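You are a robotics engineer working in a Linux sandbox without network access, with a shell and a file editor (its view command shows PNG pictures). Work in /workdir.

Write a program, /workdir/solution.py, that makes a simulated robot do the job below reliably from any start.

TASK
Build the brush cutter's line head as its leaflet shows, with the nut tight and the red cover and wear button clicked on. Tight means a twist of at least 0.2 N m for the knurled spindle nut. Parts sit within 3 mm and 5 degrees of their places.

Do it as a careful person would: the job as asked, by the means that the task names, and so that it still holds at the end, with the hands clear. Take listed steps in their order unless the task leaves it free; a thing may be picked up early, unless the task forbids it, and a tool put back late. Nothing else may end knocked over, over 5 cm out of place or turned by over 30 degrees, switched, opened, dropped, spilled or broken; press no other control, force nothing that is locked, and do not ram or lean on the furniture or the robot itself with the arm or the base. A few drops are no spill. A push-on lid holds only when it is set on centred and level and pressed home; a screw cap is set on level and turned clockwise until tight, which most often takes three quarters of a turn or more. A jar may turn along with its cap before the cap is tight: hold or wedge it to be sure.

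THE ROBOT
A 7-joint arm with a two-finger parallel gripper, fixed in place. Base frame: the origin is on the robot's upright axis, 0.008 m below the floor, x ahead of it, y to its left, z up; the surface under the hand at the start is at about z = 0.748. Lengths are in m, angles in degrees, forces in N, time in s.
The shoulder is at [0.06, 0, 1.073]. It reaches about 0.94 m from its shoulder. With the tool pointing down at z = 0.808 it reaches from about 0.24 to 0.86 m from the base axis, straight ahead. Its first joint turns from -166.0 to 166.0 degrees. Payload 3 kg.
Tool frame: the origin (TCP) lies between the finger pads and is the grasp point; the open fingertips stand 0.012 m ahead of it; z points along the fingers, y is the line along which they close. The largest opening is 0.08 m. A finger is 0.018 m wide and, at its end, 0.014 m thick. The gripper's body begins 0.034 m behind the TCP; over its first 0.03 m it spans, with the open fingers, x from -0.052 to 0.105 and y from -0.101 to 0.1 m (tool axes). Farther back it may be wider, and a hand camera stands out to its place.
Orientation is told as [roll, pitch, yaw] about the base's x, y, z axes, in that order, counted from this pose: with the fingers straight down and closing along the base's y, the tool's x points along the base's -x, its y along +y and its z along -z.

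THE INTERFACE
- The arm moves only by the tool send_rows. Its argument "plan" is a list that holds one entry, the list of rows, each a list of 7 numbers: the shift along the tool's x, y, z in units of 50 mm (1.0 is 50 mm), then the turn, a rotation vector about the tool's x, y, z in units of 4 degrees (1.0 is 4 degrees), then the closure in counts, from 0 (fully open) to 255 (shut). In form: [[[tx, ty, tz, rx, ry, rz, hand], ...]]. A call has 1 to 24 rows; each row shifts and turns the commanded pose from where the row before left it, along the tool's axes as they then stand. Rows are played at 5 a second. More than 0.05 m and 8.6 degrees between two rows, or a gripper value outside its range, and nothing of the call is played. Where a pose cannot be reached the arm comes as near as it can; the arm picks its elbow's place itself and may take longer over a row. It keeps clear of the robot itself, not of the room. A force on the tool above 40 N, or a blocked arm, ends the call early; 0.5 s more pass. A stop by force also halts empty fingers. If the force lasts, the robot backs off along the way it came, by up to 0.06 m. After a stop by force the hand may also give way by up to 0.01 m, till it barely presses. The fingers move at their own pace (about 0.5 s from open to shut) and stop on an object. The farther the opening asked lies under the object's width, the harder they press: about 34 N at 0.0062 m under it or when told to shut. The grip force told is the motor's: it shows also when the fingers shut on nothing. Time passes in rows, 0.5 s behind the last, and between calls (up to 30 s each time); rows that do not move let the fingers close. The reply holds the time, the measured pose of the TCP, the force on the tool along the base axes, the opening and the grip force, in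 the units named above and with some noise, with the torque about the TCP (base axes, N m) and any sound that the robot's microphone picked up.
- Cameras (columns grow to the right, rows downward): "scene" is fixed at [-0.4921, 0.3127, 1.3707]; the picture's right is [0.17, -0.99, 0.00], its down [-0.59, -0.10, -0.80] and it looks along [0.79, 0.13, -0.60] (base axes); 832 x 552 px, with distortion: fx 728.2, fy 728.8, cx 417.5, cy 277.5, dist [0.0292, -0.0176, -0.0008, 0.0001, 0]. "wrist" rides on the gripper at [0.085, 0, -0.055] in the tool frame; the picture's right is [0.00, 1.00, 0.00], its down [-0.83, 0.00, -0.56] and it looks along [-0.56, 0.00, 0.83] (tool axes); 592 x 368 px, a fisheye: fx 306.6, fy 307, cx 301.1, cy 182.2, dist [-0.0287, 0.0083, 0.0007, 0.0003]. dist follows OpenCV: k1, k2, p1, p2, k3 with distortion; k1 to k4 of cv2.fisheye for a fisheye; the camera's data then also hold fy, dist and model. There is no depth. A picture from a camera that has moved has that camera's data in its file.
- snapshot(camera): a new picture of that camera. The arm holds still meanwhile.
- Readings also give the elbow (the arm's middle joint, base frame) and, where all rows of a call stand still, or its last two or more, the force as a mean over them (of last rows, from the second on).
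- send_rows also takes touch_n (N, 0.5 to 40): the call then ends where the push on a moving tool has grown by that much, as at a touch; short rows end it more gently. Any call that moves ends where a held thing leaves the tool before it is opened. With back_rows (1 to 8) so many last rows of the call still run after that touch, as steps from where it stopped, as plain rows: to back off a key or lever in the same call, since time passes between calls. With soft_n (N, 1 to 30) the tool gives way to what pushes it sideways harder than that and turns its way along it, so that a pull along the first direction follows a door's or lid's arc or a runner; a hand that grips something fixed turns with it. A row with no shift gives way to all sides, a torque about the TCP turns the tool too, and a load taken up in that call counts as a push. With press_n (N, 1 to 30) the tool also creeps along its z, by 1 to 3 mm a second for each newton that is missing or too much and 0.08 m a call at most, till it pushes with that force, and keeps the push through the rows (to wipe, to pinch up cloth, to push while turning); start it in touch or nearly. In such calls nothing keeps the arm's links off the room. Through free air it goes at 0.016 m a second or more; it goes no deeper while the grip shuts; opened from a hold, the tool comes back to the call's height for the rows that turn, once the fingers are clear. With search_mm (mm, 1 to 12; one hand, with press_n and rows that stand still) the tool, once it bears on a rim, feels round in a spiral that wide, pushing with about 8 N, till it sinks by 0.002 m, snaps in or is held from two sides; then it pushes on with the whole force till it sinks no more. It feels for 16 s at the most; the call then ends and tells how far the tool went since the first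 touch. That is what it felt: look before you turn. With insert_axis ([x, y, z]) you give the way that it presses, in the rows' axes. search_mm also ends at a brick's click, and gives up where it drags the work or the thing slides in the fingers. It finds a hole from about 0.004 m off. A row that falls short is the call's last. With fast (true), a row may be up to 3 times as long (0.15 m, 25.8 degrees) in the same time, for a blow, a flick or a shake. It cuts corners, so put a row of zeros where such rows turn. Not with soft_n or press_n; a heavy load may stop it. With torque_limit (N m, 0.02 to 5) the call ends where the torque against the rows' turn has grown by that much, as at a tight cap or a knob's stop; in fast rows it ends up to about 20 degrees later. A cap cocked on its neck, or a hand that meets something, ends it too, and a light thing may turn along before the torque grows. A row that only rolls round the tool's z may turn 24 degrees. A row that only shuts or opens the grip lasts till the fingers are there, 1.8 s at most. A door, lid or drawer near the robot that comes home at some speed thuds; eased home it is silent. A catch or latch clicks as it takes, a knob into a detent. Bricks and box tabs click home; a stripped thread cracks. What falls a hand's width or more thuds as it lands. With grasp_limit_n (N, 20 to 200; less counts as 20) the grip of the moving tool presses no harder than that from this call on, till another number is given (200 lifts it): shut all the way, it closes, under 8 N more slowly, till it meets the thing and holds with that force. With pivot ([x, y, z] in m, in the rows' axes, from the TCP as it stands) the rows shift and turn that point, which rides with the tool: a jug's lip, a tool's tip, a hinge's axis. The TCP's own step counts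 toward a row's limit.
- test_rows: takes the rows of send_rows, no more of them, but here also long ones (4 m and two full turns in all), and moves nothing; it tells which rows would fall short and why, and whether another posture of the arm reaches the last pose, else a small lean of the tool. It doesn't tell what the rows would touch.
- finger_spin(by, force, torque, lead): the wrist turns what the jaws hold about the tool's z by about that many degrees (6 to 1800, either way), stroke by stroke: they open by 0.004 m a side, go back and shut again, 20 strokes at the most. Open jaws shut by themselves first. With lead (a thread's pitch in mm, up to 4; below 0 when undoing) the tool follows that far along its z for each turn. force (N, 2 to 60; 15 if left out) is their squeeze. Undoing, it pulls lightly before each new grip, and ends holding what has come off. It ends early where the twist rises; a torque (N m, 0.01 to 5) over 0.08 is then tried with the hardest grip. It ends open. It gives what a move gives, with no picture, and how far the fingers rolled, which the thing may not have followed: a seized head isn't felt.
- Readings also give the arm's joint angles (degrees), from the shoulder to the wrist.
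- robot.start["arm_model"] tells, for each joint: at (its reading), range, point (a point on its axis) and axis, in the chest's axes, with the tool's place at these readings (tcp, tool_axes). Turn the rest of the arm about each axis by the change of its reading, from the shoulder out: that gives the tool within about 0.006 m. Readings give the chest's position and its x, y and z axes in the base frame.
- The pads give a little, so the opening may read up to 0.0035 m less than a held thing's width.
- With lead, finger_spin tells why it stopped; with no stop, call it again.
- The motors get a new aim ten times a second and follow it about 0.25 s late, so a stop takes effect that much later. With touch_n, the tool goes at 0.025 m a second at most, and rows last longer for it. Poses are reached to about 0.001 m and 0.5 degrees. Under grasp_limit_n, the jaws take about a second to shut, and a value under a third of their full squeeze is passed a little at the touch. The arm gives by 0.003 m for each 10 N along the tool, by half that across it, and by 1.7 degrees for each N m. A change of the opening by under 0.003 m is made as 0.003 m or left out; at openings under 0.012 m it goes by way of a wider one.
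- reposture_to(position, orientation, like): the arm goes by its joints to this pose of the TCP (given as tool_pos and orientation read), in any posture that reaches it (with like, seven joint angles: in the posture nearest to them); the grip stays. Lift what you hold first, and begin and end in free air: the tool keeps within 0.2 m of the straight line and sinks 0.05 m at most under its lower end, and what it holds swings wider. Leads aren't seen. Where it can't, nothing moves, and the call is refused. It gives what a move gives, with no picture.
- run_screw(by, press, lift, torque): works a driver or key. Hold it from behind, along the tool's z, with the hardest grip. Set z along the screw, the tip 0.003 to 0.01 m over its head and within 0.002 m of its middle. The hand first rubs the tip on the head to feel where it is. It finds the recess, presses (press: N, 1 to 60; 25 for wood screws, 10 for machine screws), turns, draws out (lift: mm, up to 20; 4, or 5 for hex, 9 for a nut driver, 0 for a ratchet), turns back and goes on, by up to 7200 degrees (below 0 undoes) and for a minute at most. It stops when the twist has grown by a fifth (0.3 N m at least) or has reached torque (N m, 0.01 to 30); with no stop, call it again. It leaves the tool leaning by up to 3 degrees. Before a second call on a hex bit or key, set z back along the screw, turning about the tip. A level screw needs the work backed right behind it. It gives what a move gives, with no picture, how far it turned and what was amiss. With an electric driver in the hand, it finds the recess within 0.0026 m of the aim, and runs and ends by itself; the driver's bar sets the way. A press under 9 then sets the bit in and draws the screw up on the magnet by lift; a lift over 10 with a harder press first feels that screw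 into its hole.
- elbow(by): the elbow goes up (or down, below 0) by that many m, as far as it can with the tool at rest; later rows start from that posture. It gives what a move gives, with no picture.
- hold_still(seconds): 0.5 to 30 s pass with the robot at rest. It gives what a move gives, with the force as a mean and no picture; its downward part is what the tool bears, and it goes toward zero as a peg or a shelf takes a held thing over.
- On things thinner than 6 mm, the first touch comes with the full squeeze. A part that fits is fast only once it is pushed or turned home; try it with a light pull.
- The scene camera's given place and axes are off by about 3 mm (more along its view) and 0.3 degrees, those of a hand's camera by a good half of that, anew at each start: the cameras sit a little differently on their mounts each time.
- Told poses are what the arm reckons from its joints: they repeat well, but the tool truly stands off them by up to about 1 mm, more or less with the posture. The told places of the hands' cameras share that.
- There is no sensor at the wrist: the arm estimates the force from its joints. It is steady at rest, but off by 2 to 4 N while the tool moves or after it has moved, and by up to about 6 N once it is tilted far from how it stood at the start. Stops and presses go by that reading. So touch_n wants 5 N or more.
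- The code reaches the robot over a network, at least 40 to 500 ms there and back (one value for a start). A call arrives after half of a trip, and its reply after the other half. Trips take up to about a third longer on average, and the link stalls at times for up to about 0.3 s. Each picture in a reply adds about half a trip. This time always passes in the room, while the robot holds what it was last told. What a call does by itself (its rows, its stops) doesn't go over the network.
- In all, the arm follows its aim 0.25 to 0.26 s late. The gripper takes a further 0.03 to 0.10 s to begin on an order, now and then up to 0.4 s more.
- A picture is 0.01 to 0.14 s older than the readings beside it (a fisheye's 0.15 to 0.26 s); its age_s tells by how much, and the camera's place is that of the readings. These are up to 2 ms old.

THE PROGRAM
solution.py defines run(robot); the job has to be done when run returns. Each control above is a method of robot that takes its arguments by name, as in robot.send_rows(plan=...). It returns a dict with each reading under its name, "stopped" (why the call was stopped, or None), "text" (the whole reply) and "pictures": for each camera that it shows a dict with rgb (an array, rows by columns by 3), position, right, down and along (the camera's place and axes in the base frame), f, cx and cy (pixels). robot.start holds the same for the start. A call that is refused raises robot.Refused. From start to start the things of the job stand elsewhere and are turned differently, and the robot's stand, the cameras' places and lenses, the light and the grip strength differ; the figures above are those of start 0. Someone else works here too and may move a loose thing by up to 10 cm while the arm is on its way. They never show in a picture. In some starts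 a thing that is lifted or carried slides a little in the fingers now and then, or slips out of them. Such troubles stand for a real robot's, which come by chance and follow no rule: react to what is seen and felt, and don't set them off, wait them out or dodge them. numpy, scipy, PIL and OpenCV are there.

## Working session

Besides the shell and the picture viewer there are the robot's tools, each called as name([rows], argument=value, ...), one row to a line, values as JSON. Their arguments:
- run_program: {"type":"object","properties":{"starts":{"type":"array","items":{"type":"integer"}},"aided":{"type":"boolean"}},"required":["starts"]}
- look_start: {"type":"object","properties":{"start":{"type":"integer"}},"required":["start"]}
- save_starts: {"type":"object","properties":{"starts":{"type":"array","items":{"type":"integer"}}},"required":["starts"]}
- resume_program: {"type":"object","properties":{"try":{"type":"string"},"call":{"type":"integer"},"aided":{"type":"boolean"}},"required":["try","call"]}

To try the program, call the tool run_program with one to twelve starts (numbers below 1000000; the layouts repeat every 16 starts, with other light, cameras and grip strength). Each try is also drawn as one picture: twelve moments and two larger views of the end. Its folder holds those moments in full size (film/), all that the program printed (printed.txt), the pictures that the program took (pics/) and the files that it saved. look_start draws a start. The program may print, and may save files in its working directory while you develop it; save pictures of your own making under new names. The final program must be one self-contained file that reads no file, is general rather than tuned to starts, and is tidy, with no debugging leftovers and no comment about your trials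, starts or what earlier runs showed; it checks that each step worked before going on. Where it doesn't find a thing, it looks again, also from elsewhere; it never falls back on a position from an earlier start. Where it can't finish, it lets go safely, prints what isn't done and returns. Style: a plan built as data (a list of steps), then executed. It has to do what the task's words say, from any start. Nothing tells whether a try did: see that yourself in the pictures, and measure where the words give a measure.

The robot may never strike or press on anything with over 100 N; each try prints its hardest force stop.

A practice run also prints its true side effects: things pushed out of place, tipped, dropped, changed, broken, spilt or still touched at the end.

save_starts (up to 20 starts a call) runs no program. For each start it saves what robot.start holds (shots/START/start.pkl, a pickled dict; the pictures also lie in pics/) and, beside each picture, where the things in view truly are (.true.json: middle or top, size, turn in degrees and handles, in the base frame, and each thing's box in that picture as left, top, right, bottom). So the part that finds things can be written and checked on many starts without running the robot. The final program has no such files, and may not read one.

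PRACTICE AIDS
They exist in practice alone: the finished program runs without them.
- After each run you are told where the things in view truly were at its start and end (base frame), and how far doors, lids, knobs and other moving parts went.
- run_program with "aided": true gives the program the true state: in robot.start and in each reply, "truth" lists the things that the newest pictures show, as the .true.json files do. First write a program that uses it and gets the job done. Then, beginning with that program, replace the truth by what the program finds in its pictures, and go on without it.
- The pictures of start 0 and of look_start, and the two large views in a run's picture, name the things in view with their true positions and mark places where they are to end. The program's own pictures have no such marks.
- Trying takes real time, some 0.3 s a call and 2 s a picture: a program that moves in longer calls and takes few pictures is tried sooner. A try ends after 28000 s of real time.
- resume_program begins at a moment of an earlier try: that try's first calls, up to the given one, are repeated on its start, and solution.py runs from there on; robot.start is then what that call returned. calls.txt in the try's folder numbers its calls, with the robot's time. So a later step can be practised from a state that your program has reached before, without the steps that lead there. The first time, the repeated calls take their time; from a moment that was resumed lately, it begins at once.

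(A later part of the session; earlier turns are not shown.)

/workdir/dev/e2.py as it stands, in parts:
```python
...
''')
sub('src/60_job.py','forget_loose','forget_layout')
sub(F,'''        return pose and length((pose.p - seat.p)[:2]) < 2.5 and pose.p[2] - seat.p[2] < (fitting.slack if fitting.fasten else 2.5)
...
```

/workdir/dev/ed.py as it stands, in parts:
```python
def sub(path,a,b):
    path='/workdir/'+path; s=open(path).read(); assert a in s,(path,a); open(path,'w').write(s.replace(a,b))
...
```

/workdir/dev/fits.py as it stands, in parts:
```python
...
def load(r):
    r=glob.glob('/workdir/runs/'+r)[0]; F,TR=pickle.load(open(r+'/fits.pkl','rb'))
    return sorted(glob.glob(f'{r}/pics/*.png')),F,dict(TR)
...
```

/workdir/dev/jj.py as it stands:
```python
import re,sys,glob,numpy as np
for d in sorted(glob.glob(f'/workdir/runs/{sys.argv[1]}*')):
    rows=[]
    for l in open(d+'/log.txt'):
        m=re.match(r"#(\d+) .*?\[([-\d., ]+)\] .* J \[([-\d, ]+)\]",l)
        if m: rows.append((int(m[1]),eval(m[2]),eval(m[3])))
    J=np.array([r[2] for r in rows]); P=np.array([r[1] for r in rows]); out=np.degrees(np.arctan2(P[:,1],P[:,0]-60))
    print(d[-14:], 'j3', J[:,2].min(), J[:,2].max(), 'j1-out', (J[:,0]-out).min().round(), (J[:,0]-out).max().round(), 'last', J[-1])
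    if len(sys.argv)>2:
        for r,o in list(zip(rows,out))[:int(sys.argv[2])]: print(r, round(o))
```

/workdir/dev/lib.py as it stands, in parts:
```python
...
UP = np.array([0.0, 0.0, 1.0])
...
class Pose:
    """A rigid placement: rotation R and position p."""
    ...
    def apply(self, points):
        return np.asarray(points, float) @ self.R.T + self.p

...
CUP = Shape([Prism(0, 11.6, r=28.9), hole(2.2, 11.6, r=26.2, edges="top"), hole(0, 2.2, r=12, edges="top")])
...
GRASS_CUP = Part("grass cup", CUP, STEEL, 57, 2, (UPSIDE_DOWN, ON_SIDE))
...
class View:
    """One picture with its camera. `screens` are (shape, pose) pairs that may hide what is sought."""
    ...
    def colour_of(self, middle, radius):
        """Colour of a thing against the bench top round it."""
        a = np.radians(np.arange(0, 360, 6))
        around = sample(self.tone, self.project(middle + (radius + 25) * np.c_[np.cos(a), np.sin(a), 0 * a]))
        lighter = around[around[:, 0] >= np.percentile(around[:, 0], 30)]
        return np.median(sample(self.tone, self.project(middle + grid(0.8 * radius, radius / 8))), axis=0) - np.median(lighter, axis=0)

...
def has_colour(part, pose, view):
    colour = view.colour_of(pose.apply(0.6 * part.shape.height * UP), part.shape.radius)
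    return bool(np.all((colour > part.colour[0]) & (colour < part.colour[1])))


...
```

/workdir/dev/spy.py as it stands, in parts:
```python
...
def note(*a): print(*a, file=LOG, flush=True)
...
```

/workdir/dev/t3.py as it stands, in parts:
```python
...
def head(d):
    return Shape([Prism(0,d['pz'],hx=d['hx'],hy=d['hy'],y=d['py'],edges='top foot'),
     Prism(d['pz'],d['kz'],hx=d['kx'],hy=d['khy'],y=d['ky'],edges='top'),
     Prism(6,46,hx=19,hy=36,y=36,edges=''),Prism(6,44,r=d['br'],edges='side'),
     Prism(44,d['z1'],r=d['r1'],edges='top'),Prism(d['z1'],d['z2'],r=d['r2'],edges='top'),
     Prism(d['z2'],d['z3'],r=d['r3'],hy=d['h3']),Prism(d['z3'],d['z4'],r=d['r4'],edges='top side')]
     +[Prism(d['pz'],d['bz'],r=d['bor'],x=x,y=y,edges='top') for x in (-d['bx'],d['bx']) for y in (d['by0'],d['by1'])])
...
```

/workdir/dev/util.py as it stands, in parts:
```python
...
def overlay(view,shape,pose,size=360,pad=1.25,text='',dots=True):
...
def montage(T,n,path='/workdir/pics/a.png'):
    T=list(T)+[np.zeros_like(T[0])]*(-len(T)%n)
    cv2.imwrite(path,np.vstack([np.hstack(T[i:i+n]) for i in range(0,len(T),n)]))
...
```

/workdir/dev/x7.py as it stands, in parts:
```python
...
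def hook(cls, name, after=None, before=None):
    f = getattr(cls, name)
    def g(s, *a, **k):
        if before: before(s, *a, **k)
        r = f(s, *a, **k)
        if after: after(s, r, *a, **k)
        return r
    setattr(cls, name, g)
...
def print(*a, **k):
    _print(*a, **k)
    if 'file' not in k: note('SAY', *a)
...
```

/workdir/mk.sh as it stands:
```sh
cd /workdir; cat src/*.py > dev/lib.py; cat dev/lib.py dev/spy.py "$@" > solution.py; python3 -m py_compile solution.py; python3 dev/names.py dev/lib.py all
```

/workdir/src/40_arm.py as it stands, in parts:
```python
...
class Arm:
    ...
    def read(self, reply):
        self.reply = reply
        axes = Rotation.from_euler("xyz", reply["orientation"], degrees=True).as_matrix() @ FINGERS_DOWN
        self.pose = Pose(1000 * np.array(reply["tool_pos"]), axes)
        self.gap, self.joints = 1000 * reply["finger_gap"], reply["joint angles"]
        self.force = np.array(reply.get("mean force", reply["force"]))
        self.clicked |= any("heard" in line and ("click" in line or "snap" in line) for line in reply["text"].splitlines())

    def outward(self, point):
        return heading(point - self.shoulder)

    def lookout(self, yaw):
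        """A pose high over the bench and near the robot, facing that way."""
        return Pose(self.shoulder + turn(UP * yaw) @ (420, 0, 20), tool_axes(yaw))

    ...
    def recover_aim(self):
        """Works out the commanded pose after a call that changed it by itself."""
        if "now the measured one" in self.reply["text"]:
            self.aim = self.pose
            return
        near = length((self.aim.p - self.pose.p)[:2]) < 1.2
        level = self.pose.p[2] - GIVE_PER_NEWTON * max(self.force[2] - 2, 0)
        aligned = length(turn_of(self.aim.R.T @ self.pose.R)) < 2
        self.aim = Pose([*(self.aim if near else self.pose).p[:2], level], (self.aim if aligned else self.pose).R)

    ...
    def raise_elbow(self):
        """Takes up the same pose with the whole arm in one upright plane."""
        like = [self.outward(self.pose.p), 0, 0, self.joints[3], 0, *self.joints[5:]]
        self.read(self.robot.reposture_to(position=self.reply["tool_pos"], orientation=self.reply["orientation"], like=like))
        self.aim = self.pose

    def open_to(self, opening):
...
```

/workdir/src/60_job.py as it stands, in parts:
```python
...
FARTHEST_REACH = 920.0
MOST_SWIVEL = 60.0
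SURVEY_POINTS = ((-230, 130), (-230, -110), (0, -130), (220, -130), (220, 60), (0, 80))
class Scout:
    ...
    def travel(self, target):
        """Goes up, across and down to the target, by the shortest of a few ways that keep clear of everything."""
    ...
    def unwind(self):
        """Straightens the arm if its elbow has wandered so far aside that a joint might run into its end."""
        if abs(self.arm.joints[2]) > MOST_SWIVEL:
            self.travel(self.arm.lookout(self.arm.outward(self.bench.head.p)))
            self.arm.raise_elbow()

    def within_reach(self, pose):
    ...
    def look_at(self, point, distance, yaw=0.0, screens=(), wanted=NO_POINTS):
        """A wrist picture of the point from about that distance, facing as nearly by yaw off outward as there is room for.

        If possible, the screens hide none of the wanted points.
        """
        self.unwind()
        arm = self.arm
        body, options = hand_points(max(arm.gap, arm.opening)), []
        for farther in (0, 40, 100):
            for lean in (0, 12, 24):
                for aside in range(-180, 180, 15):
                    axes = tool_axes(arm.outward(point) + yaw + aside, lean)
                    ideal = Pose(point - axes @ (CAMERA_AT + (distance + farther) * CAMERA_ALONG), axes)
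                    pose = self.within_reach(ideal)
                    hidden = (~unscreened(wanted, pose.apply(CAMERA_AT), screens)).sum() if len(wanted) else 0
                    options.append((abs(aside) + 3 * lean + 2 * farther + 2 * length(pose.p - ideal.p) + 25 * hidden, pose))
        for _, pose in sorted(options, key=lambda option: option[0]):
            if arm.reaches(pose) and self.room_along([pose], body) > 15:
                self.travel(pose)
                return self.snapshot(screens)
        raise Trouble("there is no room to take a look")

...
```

resume_program(try="042_start20004", call=124, aided=true)

```text
start 20004: the program ran to its end; ended at 242 s after 5 calls; force stops 0; side effects: none; picture: runs/046_start20004/film.png
truly, at the start (base frame, m): grass cup middle [0.487, 0.174, 0.748], turned -179.0 degrees; drive plate middle [0.279, 0.356, 0.748], turned -85.0 degrees; spool housing middle [0.412, 0.446, 0.76], turned -104.0 degrees; line eyelet middle [0.527, 0.474, 0.752], turned -59.0 degrees; line eyelet middle [0.471, 0.551, 0.752], turned 159.0 degrees; bump spring middle [0.426, 0.293, 0.753], turned 97.0 degrees; wound line spool middle [0.613, 0.164, 0.761], turned 66.0 degrees; bump knob middle [0.737, 0.279, 0.756], turned -157.0 degrees; knurled spindle nut middle [0.437, 0.602, 0.753], turned 138.0 degrees; spool cover middle [0.83, 0.17, 0.752], turned -158.0 degrees; wear button middle [0.505, 0.273, 0.75], turned 122.0 degrees
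truly, at the end (base frame, m): spool housing middle [0.564, 0.315, 0.825], turned 140.0 degrees; line eyelet middle [0.527, 0.474, 0.752], turned -59.0 degrees; line eyelet middle [0.471, 0.551, 0.752], turned 159.0 degrees; bump spring middle [0.426, 0.293, 0.753], turned 97.0 degrees; wound line spool middle [0.613, 0.164, 0.761], turned 66.0 degrees; bump knob middle [0.737, 0.279, 0.756], turned -157.0 degrees; knurled spindle nut middle [0.437, 0.602, 0.753], turned 138.0 degrees; spool cover middle [0.83, 0.17, 0.752], turned -158.0 degrees; wear button middle [0.507, 0.154, 0.75], turned 103.0 degrees; line head leaflet middle [0.784, 0.479, 0.875], turned -42.0 degrees
True
clock: 237.1
tool_pos: [0.4175, 0.2218, 1.0932]
orientation: [-0.1, 0.1, 31.9]
force: [1.7, 0.9, 0.1]
ft_torque: [0.06, 0.11, -0.03]
finger_gap: 0.0795
gripper_force: 0.0
joint angles: [117.2, -70.1, -60.9, 133.9, -55.6, 95.5, 46.0]
elbow: [0.2538, -0.2192, 1.218]
joints allow a turn about the tool's z of: [110.0, -260.0]
chest position: [-0.0001, -0.0, 1.0732]
chest axes: [[1.0, -0.0001, 0.0001], [0.0001, 1.0, 0.0001], [-0.0001, -0.0001, 1.0]]
clock: 239.9
tool_pos: [0.418, 0.2222, 1.093]
orientation: [-0.3, 0.2, 32.1]
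force: [2.3, 0.6, -1.2]
ft_torque: [0.13, 0.1, -0.09]
finger_gap: 0.0795
gripper_force: 0.1
joint angles: [49.7, -23.9, -16.3, 139.0, -7.5, 64.4, 6.0]
elbow: [0.0419, -0.0569, 1.3941]
chest position: [0.0001, 0.0001, 1.0732]
chest axes: [[1.0, 0.0, -0.0001], [0.0, 1.0, 0.0], [0.0001, 0.0, 1.0]]
True [-0.9 -0.7 -0.1] [49.7, -7.0, -18.9, 138.6, -3.4, 48.2, 1.2]
```

```bash
cd /workdir/dev; python3 - <<'EOF'
from ed import *
sub('src/40_arm.py','''        self.read(self.robot.reposture_to(position=self.reply["tool_pos"], orientation=self.reply["orientation"], like=like))
        self.aim = self.pose
''','''        self.aim = self.pose
        self.read(self.robot.reposture_to(position=self.reply["tool_pos"], orientation=self.reply["orientation"], like=like))
''')
sub('src/60_job.py','''        if abs(self.arm.joints[2]) > MOST_SWIVEL:
            self.travel(self.arm.lookout(self.arm.outward(self.bench.head.p)))
            self.arm.raise_elbow()
''','''        arm = self.arm
        if abs(arm.joints[0] - arm.outward(arm.pose.p)) > MOST_SWIVEL:
            self.travel(arm.lookout(arm.outward(self.bench.head.p)))
            arm.raise_elbow()
''')
sub('src/60_job.py','MOST_SWIVEL = 60.0','MOST_SWIVEL = 55.0')
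EOF
cd ..; cat >> dev/x7.py <<'EOF'
hook(Arm, 'raise_elbow', lambda s, r: note('UNWIND', s.joints))
EOF
sh mk.sh dev/x7.py; cat dev/sum.py; cat lg.sh
```

```text
unused local seat in press_home
# one-line summaries of runs
import glob,re,sys
for r in sorted(glob.glob('/workdir/runs/'+sys.argv[1]+'*'),key=lambda r:int(r.split('start')[1])):
    out=[];n=0;prev=''
    for l in open(r+'/log.txt'):
        w=l.split()
        if l.startswith('TAKE'):
            if n>1: out.append('p%d'%n)
            n=0; m=re.search(r'tilt (\d+) lean (-?\d+)',l); out.append(l[5:].split(' [')[0].split()[-1][:3]+('/t'+m[1] if m[1]!='0' else '')+('/l'+m[2] if m[2]!='0' else ''))
        if l.startswith('  over'): n+=1
        if l.startswith('INSPECT'):
            if n>1: out.append('p%d'%n)
            n=0
        if l.startswith('  slip'):
            z=float(re.findall(r'-?\d+\.?\d*',l)[4])
            if abs(z)>1.2: out.append('slid%.1f'%z)
        if l.startswith('  twist'): out.append('T'+w[1])
        if l.startswith('DROP'): out.append('DROP'+re.sub(' +',' ',l[l.index('['):].strip()))
        if l.startswith('  UNKNOWN'): out.append('U:'+l[10:].split(' [')[0].split()[-1][:3]+re.sub(' +',' ',l[l.index('['):].strip()))
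        if l.startswith('SEARCH'): out.append('S')
        if l.startswith('SAY Try') or l.startswith('SAY Put'): out.append('!'+l.split(': ')[1][:22].strip()+'!')
        if 'passed its limit' in l: out.append('FORCE'+w[0])
        if l.startswith('Traceback'): out.append('CRASH')
    print(r.split('start')[1]+':',*out)
# brief log of a run
sed -n '/^head/,$p' /workdir/runs/$1/log.txt | grep -v -E '^#[0-9]+ [0-9]+s  plan=[0-9]+ (touch_n=[0-9.]+ )?\[.* g [0-9.]+ [0-9]+( stopped in row [0-9]+: touch)?$' | grep -v -E '^#[0-9]+ (pic|test_rows.*every row is in reach)' | cut -c1-420
```

run_program(starts=[20004,2001,2002,2003,2004,2005,2006,2007,2008,2009,2010,2011], aided=true)

```text
start 20004: the program ran to its end; ended at 697 s after 412 calls; force stops 0; side effects: none; picture: runs/047_start20004/film.png
truly, at the start (base frame, m): grass cup middle [0.487, 0.174, 0.748], turned -179.0 degrees; drive plate middle [0.279, 0.356, 0.748], turned -85.0 degrees; spool housing middle [0.412, 0.446, 0.76], turned -104.0 degrees; line eyelet middle [0.527, 0.474, 0.752], turned -59.0 degrees; line eyelet middle [0.471, 0.551, 0.752], turned 159.0 degrees; bump spring middle [0.426, 0.293, 0.753], turned 97.0 degrees; wound line spool middle [0.613, 0.164, 0.761], turned 66.0 degrees; bump knob middle [0.737, 0.279, 0.756], turned -157.0 degrees; knurled spindle nut middle [0.437, 0.602, 0.753], turned 138.0 degrees; spool cover middle [0.83, 0.17, 0.752], turned -158.0 degrees; wear button middle [0.505, 0.273, 0.75], turned 122.0 degrees
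truly, at the end (base frame, m): spool housing middle [0.565, 0.314, 0.825], turned 140.0 degrees; line eyelet middle [0.531, 0.343, 0.833], turned -40.0 degrees; bump knob middle [0.565, 0.315, 0.853], turned -147.0 degrees; spool cover middle [0.565, 0.314, 0.847], turned -139.0 degrees; wear button middle [0.565, 0.315, 0.869], turned 112.0 degrees; line head leaflet middle [0.784, 0.479, 0.875], turned -42.0 degrees
The line head is built.

start 2001: the program ran to its end; ended at 775 s after 438 calls; force stops 0; side effects: none; picture: runs/047_start2001/film.png
truly, at the start (base frame, m): grass cup middle [0.359, 0.21, 0.746], turned 140.0 degrees; drive plate middle [0.312, 0.525, 0.746], turned 10.0 degrees; spool housing middle [0.448, 0.439, 0.758], turned -27.0 degrees; line eyelet middle [0.38, 0.509, 0.75], turned -26.0 degrees; line eyelet middle [0.474, 0.187, 0.75], turned -139.0 degrees; bump spring middle [0.548, 0.022, 0.751], turned 152.0 degrees; wound line spool middle [0.599, 0.132, 0.759], turned -33.0 degrees; bump knob middle [0.688, 0.033, 0.754], turned 11.0 degrees; knurled spindle nut middle [0.254, 0.298, 0.751], turned 54.0 degrees; spool cover middle [0.775, 0.141, 0.75], turned -144.0 degrees; wear button middle [0.553, 0.407, 0.748], turned -36.0 degrees; base gasket middle [0.723, -0.084, 0.756], turned -42.0 degrees; copper head gasket middle [0.79, -0.144, 0.756], turned -42.0 degrees; cylinder head middle [0.82, 0.003, 0.754], turned -42.0 degrees
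truly, at the end (base frame, m): spool housing middle [0.497, 0.279, 0.823], turned -42.0 degrees; line eyelet middle [0.53, 0.249, 0.831], turned -42.0 degrees; line eyelet middle [0.464, 0.309, 0.831], turned 137.0 degrees; bump knob middle [0.497, 0.279, 0.851], turned 41.0 degrees; spool cover middle [0.497, 0.279, 0.845], turned -126.0 degrees; wear button middle [0.497, 0.279, 0.866], turned -39.0 degrees; line head leaflet middle [0.682, 0.486, 0.873], turned -40.0 degrees
The line head is built.

start 2002: the program ran to its end; ended at 913 s after 490 calls; force stops 0; side effects: none; picture: runs/047_start2002/film.png
truly, at the start (base frame, m): grass cup middle [0.35, 0.378, 0.755], turned 124.0 degrees; drive plate middle [0.121, 0.699, 0.755], turned 139.0 degrees; spool housing middle [0.049, 0.5, 0.767], turned -21.0 degrees; line eyelet middle [0.167, 0.621, 0.759], turned 43.0 degrees; line eyelet middle [0.158, 0.491, 0.759], turned 3.0 degrees; bump spring middle [0.465, 0.534, 0.76], turned -39.0 degrees; wound line spool middle [0.355, 0.491, 0.768], turned -135.0 degrees; bump knob middle [0.232, 0.489, 0.763], turned 21.0 degrees; knurled spindle nut middle [0.263, 0.415, 0.76], turned -14.0 degrees; spool cover middle [0.62, 0.583, 0.759], turned 160.0 degrees; wear button middle [0.509, 0.467, 0.757], turned 28.0 degrees
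truly, at the end (base frame, m): spool housing middle [0.326, 0.578, 0.832], turned -1.0 degrees; line eyelet middle [0.282, 0.579, 0.84], turned -1.0 degrees; bump knob middle [0.327, 0.579, 0.86], turned 20.0 degrees; spool cover middle [0.326, 0.578, 0.854], turned 179.0 degrees; wear button middle [0.327, 0.579, 0.876], turned 2.0 degrees; line head leaflet middle [0.408, 0.812, 0.882], turned -8.0 degrees
Trying to fit the grass cup: it is nowhere to be seen.
The line head is built.

start 2003: the program ran to its end; ended at 844 s after 443 calls; force stops 0; side effects: none; picture: runs/047_start2003/film.png
truly, at the start (base frame, m): grass cup middle [0.448, 0.4, 0.742], turned 44.0 degrees; drive plate middle [0.387, 0.232, 0.742], turned 156.0 degrees; spool housing middle [0.278, 0.398, 0.754], turned -118.0 degrees; line eyelet middle [0.639, 0.415, 0.746], turned -159.0 degrees; line eyelet middle [0.482, 0.707, 0.746], turned 128.0 degrees; bump spring middle [0.645, 0.325, 0.747], turned -160.0 degrees; wound line spool middle [0.485, 0.261, 0.755], turned -108.0 degrees; bump knob middle [0.571, 0.105, 0.75], turned -52.0 degrees; knurled spindle nut middle [0.409, 0.577, 0.747], turned -12.0 degrees; spool cover middle [0.77, 0.16, 0.746], turned -34.0 degrees; wear button middle [0.658, 0.255, 0.744], turned 159.0 degrees
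truly, at the end (base frame, m): spool housing middle [0.515, 0.344, 0.819], turned 140.0 degrees; line eyelet middle [0.481, 0.373, 0.827], turned 139.0 degrees; line eyelet middle [0.548, 0.315, 0.827], turned 139.0 degrees; bump knob middle [0.515, 0.345, 0.847], turned -23.0 degrees; spool cover middle [0.515, 0.344, 0.841], turned 9.0 degrees; wear button middle [0.515, 0.345, 0.863], turned 179.0 degrees; line head leaflet middle [0.744, 0.503, 0.869], turned -44.0 degrees
truly, parts that move: door lever turns from 0 (shut) to 40 (open) degrees: -0 at the start, -0 to -0 on the way, -0 at the end
Trying to keep the line spool in reach: it slipped out of the fingers.
The line head is built.

start 2004: the program ran to its end; ended at 662 s after 394 calls; force stops 0; side effects: none; picture: runs/047_start2004/film.png
truly, at the start (base frame, m): grass cup middle [0.487, 0.174, 0.755], turned -179.0 degrees; drive plate middle [0.28, 0.356, 0.755], turned -85.0 degrees; spool housing middle [0.412, 0.446, 0.767], turned -104.0 degrees; line eyelet middle [0.527, 0.473, 0.758], turned -59.0 degrees; line eyelet middle [0.471, 0.551, 0.758], turned 159.0 degrees; bump spring middle [0.426, 0.293, 0.759], turned 97.0 degrees; wound line spool middle [0.613, 0.164, 0.768], turned 66.0 degrees; bump knob middle [0.737, 0.279, 0.763], turned -157.0 degrees; knurled spindle nut middle [0.438, 0.602, 0.76], turned 138.0 degrees; spool cover middle [0.83, 0.17, 0.759], turned -158.0 degrees; wear button middle [0.505, 0.273, 0.756], turned 122.0 degrees
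truly, at the end (base frame, m): spool housing middle [0.564, 0.315, 0.832], turned 139.0 degrees; line eyelet middle [0.531, 0.344, 0.839], turned -41.0 degrees; line eyelet middle [0.598, 0.286, 0.839], turned 139.0 degrees; bump knob middle [0.564, 0.315, 0.859], turned -147.0 degrees; spool cover middle [0.564, 0.315, 0.854], turned -139.0 degrees; wear button middle [0.564, 0.315, 0.875], turned 112.0 degrees; line head leaflet middle [0.784, 0.478, 0.881], turned -42.0 degrees
truly, parts that move: door lever turns from 0 (shut) to 40 (open) degrees: -0 at the start, -0 to -0 on the way, -0 at the end
The line head is built.

start 2005: the program ran to its end; ended at 644 s after 391 calls; force stops 0; side effects: none; picture: runs/047_start2005/film.png
truly, at the start (base frame, m): grass cup middle [0.341, 0.344, 0.742], turned 157.0 degrees; drive plate middle [0.501, 0.57, 0.741], turned 41.0 degrees; spool housing middle [0.432, 0.403, 0.753], turned -137.0 degrees; line eyelet middle [0.68, 0.121, 0.745], turned 82.0 degrees; line eyelet middle [0.517, 0.195, 0.745], turned 62.0 degrees; bump spring middle [0.633, -0.025, 0.746], turned 108.0 degrees; wound line spool middle [0.596, 0.148, 0.755], turned -146.0 degrees; bump knob middle [0.443, 0.152, 0.749], turned 146.0 degrees; knurled spindle nut middle [0.455, 0.291, 0.747], turned -145.0 degrees; spool cover middle [0.719, 0.021, 0.746], turned -151.0 degrees; wear button middle [0.662, 0.205, 0.743], turned 73.0 degrees
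truly, at the end (base frame, m): spool housing middle [0.561, 0.252, 0.819], turned 134.0 degrees; line eyelet middle [0.53, 0.283, 0.826], turned 134.0 degrees; bump knob middle [0.561, 0.252, 0.846], turned 149.0 degrees; spool cover middle [0.561, 0.252, 0.841], turned -127.0 degrees; wear button middle [0.561, 0.252, 0.862], turned -24.0 degrees; line head leaflet middle [0.751, 0.449, 0.868], turned -52.0 degrees
The line head is built.

start 2006: the program ran to its end; ended at 796 s after 407 calls; force stops 0; side effects: none; picture: runs/047_start2006/film.png
truly, at the start (base frame, m): grass cup middle [0.455, 0.18, 0.753], turned -143.0 degrees; drive plate middle [0.416, 0.334, 0.753], turned -23.0 degrees; spool housing middle [0.481, 0.438, 0.765], turned -162.0 degrees; line eyelet middle [0.752, 0.313, 0.756], turned -114.0 degrees; line eyelet middle [0.312, 0.395, 0.756], turned -73.0 degrees; bump spring middle [0.524, 0.145, 0.757], turned 103.0 degrees; wound line spool middle [0.747, 0.166, 0.766], turned 137.0 degrees; bump knob middle [0.568, 0.094, 0.761], turned -38.0 degrees; knurled spindle nut middle [0.568, 0.376, 0.758], turned -171.0 degrees; spool cover middle [0.78, 0.024, 0.757], turned -149.0 degrees; wear button middle [0.498, 0.261, 0.754], turned -36.0 degrees
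truly, at the end (base frame, m): spool housing middle [0.602, 0.265, 0.83], turned 130.0 degrees; line eyelet middle [0.574, 0.298, 0.838], turned -50.0 degrees; bump knob middle [0.602, 0.266, 0.858], turned -23.0 degrees; spool cover middle [0.602, 0.265, 0.852], turned -119.0 degrees; wear button middle [0.602, 0.266, 0.873], turned -47.0 degrees; line head leaflet middle [0.797, 0.476, 0.88], turned -55.0 degrees
The line head is built.

start 2007: the program ran to its end; ended at 711 s after 389 calls; force stops 0; side effects: none; picture: runs/047_start2007/film.png
truly, at the start (base frame, m): grass cup middle [0.236, 0.441, 0.75], turned -87.0 degrees; drive plate middle [0.408, 0.353, 0.75], turned 54.0 degrees; spool housing middle [0.392, 0.535, 0.762], turned -57.0 degrees; line eyelet middle [0.286, 0.49, 0.754], turned 169.0 degrees; line eyelet middle [0.572, 0.274, 0.754], turned -164.0 degrees; bump spring middle [0.445, 0.428, 0.755], turned -139.0 degrees; wound line spool middle [0.686, 0.169, 0.763], turned 161.0 degrees; bump knob middle [0.654, 0.293, 0.758], turned -34.0 degrees; knurled spindle nut middle [0.479, 0.596, 0.755], turned -113.0 degrees; spool cover middle [0.792, 0.235, 0.754], turned -30.0 degrees; wear button middle [0.703, 0.374, 0.752], turned 103.0 degrees
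truly, at the end (base frame, m): spool housing middle [0.553, 0.388, 0.827], turned -40.0 degrees; line eyelet middle [0.519, 0.416, 0.835], turned 140.0 degrees; bump knob middle [0.554, 0.388, 0.855], turned -3.0 degrees; spool cover middle [0.553, 0.388, 0.849], turned -10.0 degrees; wear button middle [0.554, 0.388, 0.871], turned -47.0 degrees; line head leaflet middle [0.726, 0.58, 0.877], turned -39.0 degrees
Trying to fit the second eyelet: it slipped out of the fingers.
The line head is built.

start 2008: the program ran to its end; ended at 687 s after 394 calls; force stops 0; side effects: none; picture: runs/047_start2008/film.png
truly, at the start (base frame, m): grass cup middle [0.096, 0.552, 0.747], turned -94.0 degrees; drive plate middle [0.007, 0.37, 0.747], turned 83.0 degrees; spool housing middle [0.12, 0.428, 0.759], turned -5.0 degrees; line eyelet middle [0.344, 0.658, 0.75], turned 19.0 degrees; line eyelet middle [0.016, 0.629, 0.75], turned 66.0 degrees; bump spring middle [0.412, 0.6, 0.751], turned 53.0 degrees; wound line spool middle [0.513, 0.353, 0.76], turned -54.0 degrees; bump knob middle [0.202, 0.58, 0.755], turned 86.0 degrees; knurled spindle nut middle [0.478, 0.569, 0.752], turned -117.0 degrees; spool cover middle [0.353, 0.386, 0.751], turned -170.0 degrees; wear button middle [0.472, 0.452, 0.748], turned 95.0 degrees; base gasket middle [0.703, 0.365, 0.757], turned -5.0 degrees
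truly, at the end (base frame, m): spool housing middle [0.305, 0.52, 0.824], turned -5.0 degrees; line eyelet middle [0.261, 0.524, 0.831], turned -5.0 degrees; bump knob middle [0.306, 0.521, 0.852], turned 141.0 degrees; spool cover middle [0.305, 0.52, 0.846], turned -166.0 degrees; wear button middle [0.306, 0.521, 0.867], turned 109.0 degrees; line head leaflet middle [0.357, 0.796, 0.874], turned -10.0 degrees
The line head is built.

start 2009: the program ran to its end; ended at 924 s after 469 calls; force stops 0; side effects: none; picture: runs/047_start2009/film.png
truly, at the start (base frame, m): grass cup middle [0.393, 0.398, 0.743], turned -129.0 degrees; drive plate middle [0.092, 0.62, 0.742], turned -52.0 degrees; spool housing middle [0.091, 0.477, 0.754], turned -35.0 degrees; line eyelet middle [-0.008, 0.409, 0.746], turned -35.0 degrees; line eyelet middle [0.115, 0.765, 0.746], turned 153.0 degrees; bump spring middle [0.202, 0.464, 0.747], turned -48.0 degrees; wound line spool middle [0.431, 0.525, 0.756], turned 154.0 degrees; bump knob middle [0.267, 0.466, 0.75], turned -81.0 degrees; knurled spindle nut middle [0.192, 0.533, 0.748], turned 87.0 degrees; spool cover middle [0.57, 0.571, 0.747], turned 168.0 degrees; wear button middle [0.492, 0.415, 0.744], turned 62.0 degrees
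truly, at the end (base frame, m): spool housing middle [0.295, 0.577, 0.82], turned -4.0 degrees; line eyelet middle [0.339, 0.575, 0.827], turned -5.0 degrees; line eyelet middle [0.251, 0.581, 0.827], turned 176.0 degrees; bump knob middle [0.295, 0.578, 0.847], turned -85.0 degrees; spool cover middle [0.295, 0.577, 0.842], turned -176.0 degrees; wear button middle [0.295, 0.578, 0.863], turned 98.0 degrees; line head leaflet middle [0.389, 0.817, 0.869], turned -6.0 degrees
Trying to fit the first eyelet: it slipped out of the fingers.
Trying to fit the first eyelet: it slipped out of the fingers.
The line head is built.

start 2010: the program ran to its end; ended at 709 s after 384 calls; force stops 0; side effects: none; picture: runs/047_start2010/film.png
truly, at the start (base frame, m): grass cup middle [0.437, 0.259, 0.743], turned 97.0 degrees; drive plate middle [0.327, 0.269, 0.743], turned 130.0 degrees; spool housing middle [0.414, 0.428, 0.755], turned -78.0 degrees; line eyelet middle [0.317, 0.466, 0.747], turned 125.0 degrees; line eyelet middle [0.205, 0.282, 0.747], turned -172.0 degrees; bump spring middle [0.548, 0.356, 0.748], turned 65.0 degrees; wound line spool middle [0.5, 0.074, 0.756], turned 142.0 degrees; bump knob middle [0.645, 0.07, 0.751], turned -49.0 degrees; knurled spindle nut middle [0.365, 0.212, 0.748], turned -168.0 degrees; spool cover middle [0.778, 0.031, 0.747], turned 150.0 degrees; wear button middle [0.619, 0.158, 0.745], turned -146.0 degrees
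truly, at the end (base frame, m): spool housing middle [0.526, 0.225, 0.82], turned -46.0 degrees; line eyelet middle [0.495, 0.256, 0.828], turned 134.0 degrees; line eyelet middle [0.557, 0.193, 0.828], turned 134.0 degrees; bump knob middle [0.526, 0.226, 0.848], turned -34.0 degrees; spool cover middle [0.526, 0.225, 0.843], turned 175.0 degrees; wear button middle [0.526, 0.226, 0.864], turned 129.0 degrees; line head leaflet middle [0.757, 0.38, 0.87], turned -39.0 degrees
The line head is built.

start 2011: the program ran to its end; ended at 787 s after 460 calls; force stops 1, the hardest at 40 N; side effects: none; picture: runs/047_start2011/film.png
truly, at the start (base frame, m): grass cup middle [0.126, 0.637, 0.751], turned -66.0 degrees; drive plate middle [-0.015, 0.721, 0.751], turned -175.0 degrees; spool housing middle [0.093, 0.477, 0.763], turned -26.0 degrees; line eyelet middle [0.239, 0.461, 0.754], turned -93.0 degrees; line eyelet middle [0.044, 0.771, 0.754], turned 128.0 degrees; bump spring middle [0.37, 0.498, 0.755], turned -51.0 degrees; wound line spool middle [0.452, 0.627, 0.764], turned 119.0 degrees; bump knob middle [0.405, 0.39, 0.759], turned -128.0 degrees; knurled spindle nut middle [0.083, 0.38, 0.756], turned 27.0 degrees; spool cover middle [0.525, 0.5, 0.755], turned -173.0 degrees; wear button middle [0.324, 0.41, 0.752], turned 124.0 degrees
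truly, at the end (base frame, m): spool housing middle [0.257, 0.529, 0.828], turned 3.0 degrees; line eyelet middle [0.214, 0.526, 0.835], turned -177.0 degrees; line eyelet middle [0.302, 0.532, 0.835], turned -177.0 degrees; bump knob middle [0.258, 0.529, 0.856], turned -75.0 degrees; spool cover middle [0.257, 0.529, 0.85], turned -153.0 degrees; wear button middle [0.258, 0.529, 0.871], turned 124.0 degrees; line head leaflet middle [0.295, 0.808, 0.878], turned -2.0 degrees
truly, parts that move: door lever turns from 0 (shut) to 40 (open) degrees: -0 at the start, -0 to -0 on the way, -0 at the end
Trying to fit the drive plate: it slipped out of the fingers.
Trying to fit the bump knob: it slipped out of the fingers.
The line head is built.
```

```bash
cd /workdir; sed -i 's/ g \[0-9.\]+ \[0-9\]+( stopped/ g [0-9.]+ [0-9]+( J \\[[-0-9, ]+\\])?( stopped/' lg.sh; python3 dev/sum.py 047; python3 dev/jj.py 047; grep -c UNWIND runs/047*/log.txt | grep -v ':0'; grep -B8 -A4 'passed its limit' runs/047_start2011/log.txt | cut -c1-330; sh lg.sh 047_start2002 | head -50 | cut -c1-200
```

```text
2001: cup pla eye eye hou nut T0.36 eye eye p10 spr spo kno slid4.6 cov but
2002: S !it is nowhere to be se! S cup pla spo cov/l12 hou nut T0.42 eye eye p3 spr spo kno cov but S U:but[104. -88. 8.] tilt 0 pic 119 but
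2003: cup pla eye eye/l12 spo !it slipped out of the! S U:spo[ 31. -84. 19.] tilt 0 pic 40 spo hou nut T0.48 eye p6 eye slid1.2 spr spo kno cov but
2004: cup pla but/l12 hou S U:hou[-233. 45. 18.] tilt 0 pic 39 hou nut T0.45 eye eye spr spo slid-1.4 kno cov but
2005: cup pla eye/l12 hou nut T0.45 eye eye spr spo kno cov but
2006: cup pla eye hou nut T0.40 eye eye p3 spr p2 spo kno cov but
2007: cup pla hou nut T0.36 eye slid1.2 eye !it slipped out of the! S U:eye[-179. -89. 10.] tilt 0 pic 53 eye spr spo kno cov but
2008: cup pla eye hou nut T0.45 eye p3 eye spr p4 spo kno cov but
2009: cup pla hou nut T0.36 eye !it slipped out of the! S U:eye[-144. -43. 10.] tilt 0 pic 68 eye !it slipped out of the! eye p2 eye spr spo kno cov but
2010: cup pla spr hou nut T0.40 eye eye spr spo kno cov but
2011: cup pla S U:pla[-271. 94. 6.] tilt 0 pic 30 pla !it slipped out of the! S U:pla[-205. 70. 6.] tilt 0 pic 37 pla eye/l12 eye/l30 hou nut T0.28 eye p7 eye spr spo kno FORCE#376 !it slipped out of the! S U:kno[ 125. -125. 14.] tilt 0 pic 85 kno cov but
20004: cup pla but/l12 hou nut T0.35 eye eye spr spo kno cov but
047_start20004 j3 -126 53 j1-out -166.0 116.0 last [ 13  14  20 115  -6  52  49]
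/047_start2001 j3 -36 44 j1-out -47.0 38.0 last [ 20   2  13 131  -1  47  45]
/047_start2002 j3 -22 65 j1-out -118.0 21.0 last [ 68  20  -2 104   1  56  44]
/047_start2003 j3 -54 4 j1-out -4.0 53.0 last [ 64  12 -28 120   7  50  40]
/047_start2004 j3 -54 8 j1-out -8.0 51.0 last [ 64  15 -34 114  11  53  38]
/047_start2005 j3 -57 10 j1-out -11.0 55.0 last [ 82  16 -57 122  17  51  33]
/047_start2006 j3 -29 34 j1-out -33.0 28.0 last [ 33  14  -7 112   2  53  43]
/047_start2007 j3 -30 36 j1-out -33.0 28.0 last [ 31  19   8 107  -3  55  47]
/047_start2008 j3 -21 31 j1-out -32.0 21.0 last [ 68  10  -4 119   1  50  44]
/047_start2009 j3 -49 21 j1-out -19.0 44.0 last [ 68  18   0 108   0  53  45]
/047_start2010 j3 -128 58 j1-out -164.0 119.0 last [ 13   2  13 131  -1  47  45]
/047_start2011 j3 -33 36 j1-out -35.0 28.0 last [ 52   9  18 121  -4  50  48]
runs/047_start20004/log.txt:1
runs/047_start2002/log.txt:1
runs/047_start2010/log.txt:1
#370 pic 80
INSPECT line spool 0.78 [-0.07  0.64  0.1 ] -0.1 true (array([-0.2,  0.6,  0.4]), 0)
#371 test_rows every row is in reach
TAKE bump knob [ 147. -139.   -0.] tilt 0 lean 0 twist 1 w 42 cost 0
#372 646s  plan=9 [404.1, 390.5, 821.3] [0.0, 0.0, 50.1] F [-0.1, -0.2, -0.3] Tz 0.06 g 58.0 0 J [47, 21, 1, 133, -1, 26, -1]
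#373 pic 81
#374 647s  plan=2 [403.7, 390.3, 792.3] [0.0, 0.0, 50.0] F [-0.5, 1.1, -1.6] Tz 0.07 g 58.0 0 J [47, 25, 1, 132, -1, 22, 0]
#375 650s  plan=9 touch_n=8 [404.6, 390.8, 766.1] [0.0, 0.0, 50.0] F [0.5, 0.2, 0.2] Tz -0.07 g 58.0 0 J [47, 29, 1, 131, -2, 19, 0]
#376 650s  plan=1 [404.6, 390.8, 766.2] [0.0, 0.0, 50.0] F [0.9, 0.2, -1.3] Tz -0.06 g 42.1 35 J [47, 29, 1, 131, -2, 20, 0] stopped in row 1: the force on the tool passed its limit at 40 N
#377 pic 82
  bias 82 0.69 [-0.54  0.11  0.22 -0.    0.3   0.  ] true [-0.7 -0.2 -0.2] 0
#378 652s  plan=5 [404.1, 390.5, 810.7] [0.1, 0.0, 50.1] F [1.6, 0.2, -1.7] Tz 0.1 g 42.1 34 J [47, 23, 2, 133, -1, 24, 0]
#379 654s  plan=2 [389.1, 430.7, 810.6] [0.0, 0.3, 56.8] F [0.2, -0.4, -1.5] Tz -0.01 g 0.0 24 J [49, 25, 3, 128, -3, 27, -2] stopped in row 2: the held thing left the tool; the commanded pose is now the measured one
head [326.35 578.32 749.3 ] -0.7 [-1.82  1.9   0.62 -0.15 -0.06  0.01]
EXAMINE grass cup 17 [420.   9.   6.] 0.20 tilt 180
EXAMINE grass cup 19 [178. -96.   6.] 0.09 tilt 90
EXAMINE bump spring 21 [139. -42.  10.] 0.51 tilt 0
EXAMINE first eyelet 23 [-160.   41.    9.] 0.53 tilt 0
EXAMINE second eyelet 25 [-167.  -90.    9.] 0.48 tilt 0
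EXAMINE grass cup 33 [420.  10.   6.] 0.20 tilt 180
EXAMINE grass cup 35 [101. -76.   6.] 0.11 tilt 0
SEARCH grass cup
EXAMINE grass cup 43 [ 404. -122.    6.] 0.30 tilt 180
EXAMINE grass cup 45 [421.   9.   6.] 0.19 tilt 180
EXAMINE grass cup 47 [435.  10.   6.] 0.22 tilt 180
EXAMINE grass cup 49 [-62. -17.  29.] 0.21 tilt 90
EXAMINE grass cup 51 [ 206. -250.   29.] 0.10 tilt 180
#113 273s reposture_to position=[0.2355, 0.3812, 1.0927] orientation=[0.1, -0.1, 65.4] like=[65.26778832886407, 0, 0, 139.5, 0, 64.3, -8.1] [235.6, 380.7, 1092.8] [0.1, -0.1, 65.3] F [0.1, 0.5, 0.5] T
UNWIND [62.1, -23.4, 2.8, 139.7, 1.3, 63.6, -1.2]
EXAMINE grass cup 53 [-297. -221.   29.] 0.14 tilt 90
SAY Trying to fit the grass cup: it is nowhere to be seen.
SEARCH grass cup
TAKE grass cup [  25. -200.    0.] tilt 0 lean 0 twist -3 w 57 cost 0
  bias 61 0.60 [ 0.48  0.11 -0.03 -0.    0.02 -0.  ] true [ 0.4 -0.3  0.1] 0
  slip 62 0.57 [-0.66  0.33 -0.09 -0.   -0.4  -0.  ] true [ 0.4  0.5 -0. ] 0
  over -0.0 [0.33 0.26]
INSPECT grass cup 0.68 [-0.05  0.03  0.05] -0.0 true (array([-0.3, -0.3, -0.1]), 0)
TAKE drive plate [-207.  119.    0.] tilt 0 lean 0 twist -57 w 44 cost 7
  bias 66 0.89 [-0.46  0.14  0.28 -0.    0.05 -0.  ] true [-0.   0.2  0. ] 0
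  slip 67 0.77 [ 0.25  0.45 -0.71 -0.   -0.12 -0.  ] true [0.5 0.  0. ] 0
  over 4.0 [ 0.21 -0.03]
INSPECT drive plate 0.85 [-0.08 -0.15  1.49] 6.1 true (array([-0.3, -0.3,  0. ]), 0)
TAKE line spool [ 29. -87.  -0.] tilt 0 lean 0 twist -9 w 36 cost 1
  bias 71 0.55 [-0.53  0.34  0.1   0.   -0.16 -0.  ] true [0.1 0.  0. ] 0
TAKE spool cover [293.   8.   0.] tilt 0 lean 12 twist 4 w 53 cost 12
  bias 73 0.71 [-0.32  0.37 -0.16 -0.    0.4   0.  ] true [0.4 0.1 0. ] 0
TAKE spool housing [-277.  -81.    0.] tilt 0 lean 0 twist -64 w 4 cost 10
  bias 75 0.55 [-0.34  0.82  0.23  0.    0.24 -0.  ] true [-0.4  0.6  0.3] 0
  slip 76 0.69 [-0.33  0.14 -0.02  0.    0.12  0.  ] true [0.5 0.2 0.1] 0
  over 0.5 [ 0.34 -0.27]
INSPECT spool housing 0.70 [-0.11  0.25 -0.43] -0.0 true (array([-0.3, -0.3,  0.2]), 0)
TAKE spindle nut [ -61. -164.   -0.] tilt 0 lean 0 twist -4 w 25 cost 0
  bias 80 0.54 [-0.63  0.27  0.79  0.   -0.    0.  ] true [ 0.8 -0.6 -0.3] 0
  slip 81 0.52 [-0.04 -0.06  0.18 -0.   -0.02 -0.  ] true [ 0.2 -0.1 -0.5] 0
  over 7.4 [0.17 0.23]
  twist 0.42
INSPECT spindle nut 0.60 [-0.22 -0.07  0.18] 0.0 true (array([-0.3, -0.3,  0.3]), 0)
INSPECT spool housing 0.72 [-0.2   0.39 -0.35] -0.4 true (array([-0.3, -0.3,  0.2]), 0)
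TAKE first eyelet [-160.   41.   -0.] tilt 0 lean 0 twist 50 w 10 cost 9
  bias 87 0.54 [-0.24  0.4  -0.37  0.   -0.09  0.  ] true [-0.2  0.2 -0.5] 0
  slip 88 0.58 [-0.45 -0.28  0.52 -0.    0.07  0.  ] true [ 0.1 -0.4 -0. ] 0
  over 0.6 [ 0.55 -0.17]
INSPECT first eyelet 0.67 [0.5  0.27 0.48] -0.5 true (array([ 0.1, -0.6,  1. ]), 0)
```

```bash
cd /workdir; grep -h -o -E 'plan=[0-9]+ .*passed its limit at [0-9]+ N' runs/0[3-4]*/log.txt | sed -E 's/\[[^]]*\]//g' | cut -c1-140; cat dev/util.py | head -60; cd dev; python3 - <<'EOF'
from util import *
F,T=pickle.load(open('/workdir/runs/047_start2002/fits.pkl','rb'))
for f in F:
    if f['shape']=='CUP' and np.hypot(f['p'][0]-350,f['p'][1]-378)<30: print(f['who'],f['p'].round(),round(f['score'],2),[v[0] for v in f['views']], round(Pose(R=f['R']).tilt))
EOF
```

```text
plan=1   F  Tz 0.0 g 4.2 1 stopped in row 1: the force on the tool passed its limit at 40 N
plan=15 press_n=30   F  Tz 0.05 g 0.0 0 stopped in row 14: the force on the tool passed its limit at 40 N
plan=21   F  Tz 0.03 g 80.0 0 stopped in row 12: the force on the tool passed its limit at 40 N
plan=1   F  Tz -0.06 g 42.1 35 J  stopped in row 1: the force on the tool passed its limit at 40 N
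import sys,pickle,json,glob,time; sys.path.insert(0,'/workdir/dev')
from lib import *
np.set_printoptions(precision=2,suppress=True,linewidth=170)
SH={'grass cup':CUP,'drive plate':PLATE,'spool housing':HOUSING,'line eyelet':EYELET,'bump spring':SPRING,'wound line spool':SPOOL,'bump knob':KNOB,'knurled spindle nut':NUT,'spool cover':COVER,'wear button':BUTTON,'head':GEAR_HEAD}
def overlay(view,shape,pose,size=360,pad=1.25,text='',dots=True):
    pts,uv,n=view.edges(shape,pose)
    al=view.project(pose.apply(shape.points))
    c=(al.max(0)+al.min(0))/2; h=(al.max(0)-al.min(0)).max()/2*pad; s=size/2/h
    M=np.array([[-s,0,size/2+s*c[0]],[0,-s,size/2+s*c[1]]])
    if view.picture['model']!='fisheye': M=np.array([[s,0,size/2-s*c[0]],[0,s,size/2-s*c[1]]])
    im=cv2.warpAffine(view.rgb[...,::-1].copy(),M,(size,size),flags=cv2.INTER_CUBIC)
    im=(255*(im/255)**.7).astype('uint8')
    if dots:
      for q in uv@M[:,:2].T+M[:,2]: cv2.circle(im,(int(q[0]*16),int(q[1]*16)),12,(255,255,0),-1,cv2.LINE_AA,4)
    cv2.putText(im,text,(3,14),0,.45,(0,0,255),1,cv2.LINE_AA)
    return im
def montage(T,n,path='/workdir/pics/a.png'):
    T=list(T)+[np.zeros_like(T[0])]*(-len(T)%n)
    cv2.imwrite(path,np.vstack([np.hstack(T[i:i+n]) for i in range(0,len(T),n)]))
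def joint(items,mount,reaches=(8,6,4,3,2,2,2),ms=(2,2,2,.2,.2,.2)):
    # items: [shape,pose,views]
    for reach in reaches:
        A=[];b=[];w=[];n=len(items)
        for i,(s,p,V) in enumerate(items):
            for v in V:
                v.remount(mount); r,o,ww=edge_equations(s,p,v,reach)
                a=np.zeros((len(o),6*n+6)); a[:,6*i:6*i+6]=r[:,:6]; a[:,-6:]=r[:,6:]; A.append(a);b.append(o);w.append(ww)
        x=robust_solve(np.vstack(A),np.concatenate(b),np.concatenate(w),reach,[10,10,10,1e-3,1e-3,5]*n+list(ms),np.r_[np.zeros(6*n),mount])
        mount=mount+x[-6:]
        for i,it in enumerate(items): it[1]=it[1].nudged(x[6*i:6*i+6])
    for s,p,V in items:
        for v in V: v.remount(mount)
    return mount
def dims(s,obs,reach=2.5):
    # obs: list of (pose, view); per-edge outward and height offsets
    for pi,pr in enumerate(s.prisms):
        for z,word in ((pr.z0,'foot'),(pr.z1,'top'),(None,'side')):
            if word not in pr.edges: continue
            A=[];b=[];w=[]
            for p,v in obs:
                pts,uv,n=v.edges(s,p)
                if not len(pts): continue
                q=pts-[pr.x,pr.y,0]; r=np.hypot(q[:,0],q[:,1])
                zz=(abs(q[:,2]-z)<1e-6) if z is not None else (q[:,2]>pr.z0+.1)&(q[:,2]<pr.z1-.1)
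                ins=(abs(q[:,0])<pr.hx+1e-6)&(abs(q[:,1])<pr.hy+1e-6)&(r<pr.r+1e-6)
                onr=abs(r-pr.radius(q[:,2]))<1e-6; onx=abs(abs(q[:,0])-pr.hx)<1e-6; ony=abs(abs(q[:,1])-pr.hy)<1e-6
                k=zz&ins&(onr|onx|ony)
                if not k.any(): continue
                D=[q*[1,1,0]/(r[:,None]+1e-9)*onr[:,None],np.sign(q)*[1,0,0]*onx[:,None],np.sign(q)*[0,1,0]*ony[:,None],np.tile(UP,(len(q),1))]
                a=np.array([((v.project(p.apply(pts+.01*d))-uv)*n).sum(1)/.01 for d in D]).T
                o,ww=v.nearest_edges(uv,n,reach); A.append(a[k]);b.append(o[k]);w.append(ww[k])
            if not A: continue
            A,b,w=np.vstack(A),np.concatenate(b),np.concatenate(w)
            x=robust_solve(A,b,w,reach,[2]*4,np.zeros(4)); e=b-A@x
            print('   prism %d %-4s z=%s r=%.1f hx=%.1f hy=%.1f: dr,dx,dy,dz'%(pi,word,z,pr.radius(z or pr.z0),pr.hx%999,pr.hy%999),x,'n',len(b),'w %.2f mad %.2f'%(w.mean(),np.median(abs(e[w>.2])) if (w>.2).any() else -1))
def truth(s):
    return [t for t in json.load(open(f'/workdir/shots/{s}/pics/000_scene.true.json'))['things'] if t['name'] in SH]
def survey(path):
    d=pickle.load(open(path+'/survey.pkl','rb'))
    b=Bench(); b.head=Pose(*d['head']); b.leaflet=Pose(*d['leaflet'])
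<genexpr> [349. 378. 749.] 0.61 [12, 11] 0
<genexpr> [349. 378. 749.] 0.63 [28, 27] 0
<genexpr> [349. 378. 749.] 0.61 [38, 37] 0
<genexpr> [346. 377. 761.] 0.56 [38, 37] 180
<genexpr> [330. 369. 778.] 0.31 [38, 37] 90
<genexpr> [349. 378. 749.] 0.62 [56, 55] 0
<genexpr> [349. 378. 761.] 0.56 [56, 55] 180
<genexpr> [330. 370. 778.] 0.29 [56, 55] 90
fit_near [350. 379. 749.] 0.65 [60] 0
slip_in [349. 379. 749.] 0.6 [61] 0
```

```bash
cd /workdir/dev; sed -n 60,100p util.py; ls ../runs/047_start2002/pics | head -5
```

```text
    b=Bench(); b.head=Pose(*d['head']); b.leaflet=Pose(*d['leaflet'])
    return b,[View(p,d['mount'],[(fingers(80),Pose(pp,R))]) for p,pp,R in d['views']]
000_scene.json
000_scene.png
000_wrist.json
000_wrist.png
003_wrist.json
```

```bash
cd /workdir/dev; cat >> util.py <<'EOF'
def run_pics(run):
    return [p for p in sorted(glob.glob(f'/workdir/runs/{run}/pics/*.png'),key=lambda p:int(p.split('/')[-1].split('_')[0])) if '/000_' not in p]
def load_view(path,pose=None,screens=()):
    d=json.load(open(path[:-4]+'.json')); d['rgb']=cv2.imread(path)[...,::-1]
    v=View(d,None,screens)
    if pose: v.pose=pose
    return v
EOF
python3 - <<'EOF'
from util import *
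run='047_start2002'
F,T=pickle.load(open(f'/workdir/runs/{run}/fits.pkl','rb')); P=run_pics(run); print(len(P),len(T)); im=[]
for f in F:
    if f['shape']=='CUP' and np.hypot(f['p'][0]-350,f['p'][1]-378)<30 and f['who']=='<genexpr>' and f['R'][2,2]>.9:
        for k,p,R in f['views']:
            v=load_view(P[k-1],Pose(p,R)); pose=Pose(f['p'],f['R'])
            print(k, v.colour_of(pose.apply(.6*CUP.height*UP),CUP.radius), has_colour(GRASS_CUP,pose,v)); im.append(overlay(v,CUP,pose,pad=2.5,dots=False))
montage(im[:4],4)
EOF
```

```text
126 126
12 [ 0.24 -0.4  -0.09] False
11 [-0.08 -0.19 -0.05] True
28 [ 0.26 -0.4  -0.08] False
27 [-0.07 -0.19 -0.05] True
38 [ 0.21 -0.41 -0.09] False
37 [-0.07 -0.19 -0.05] True
56 [ 0.27 -0.4  -0.08] True
55 [-0.08 -0.19 -0.05] True
```

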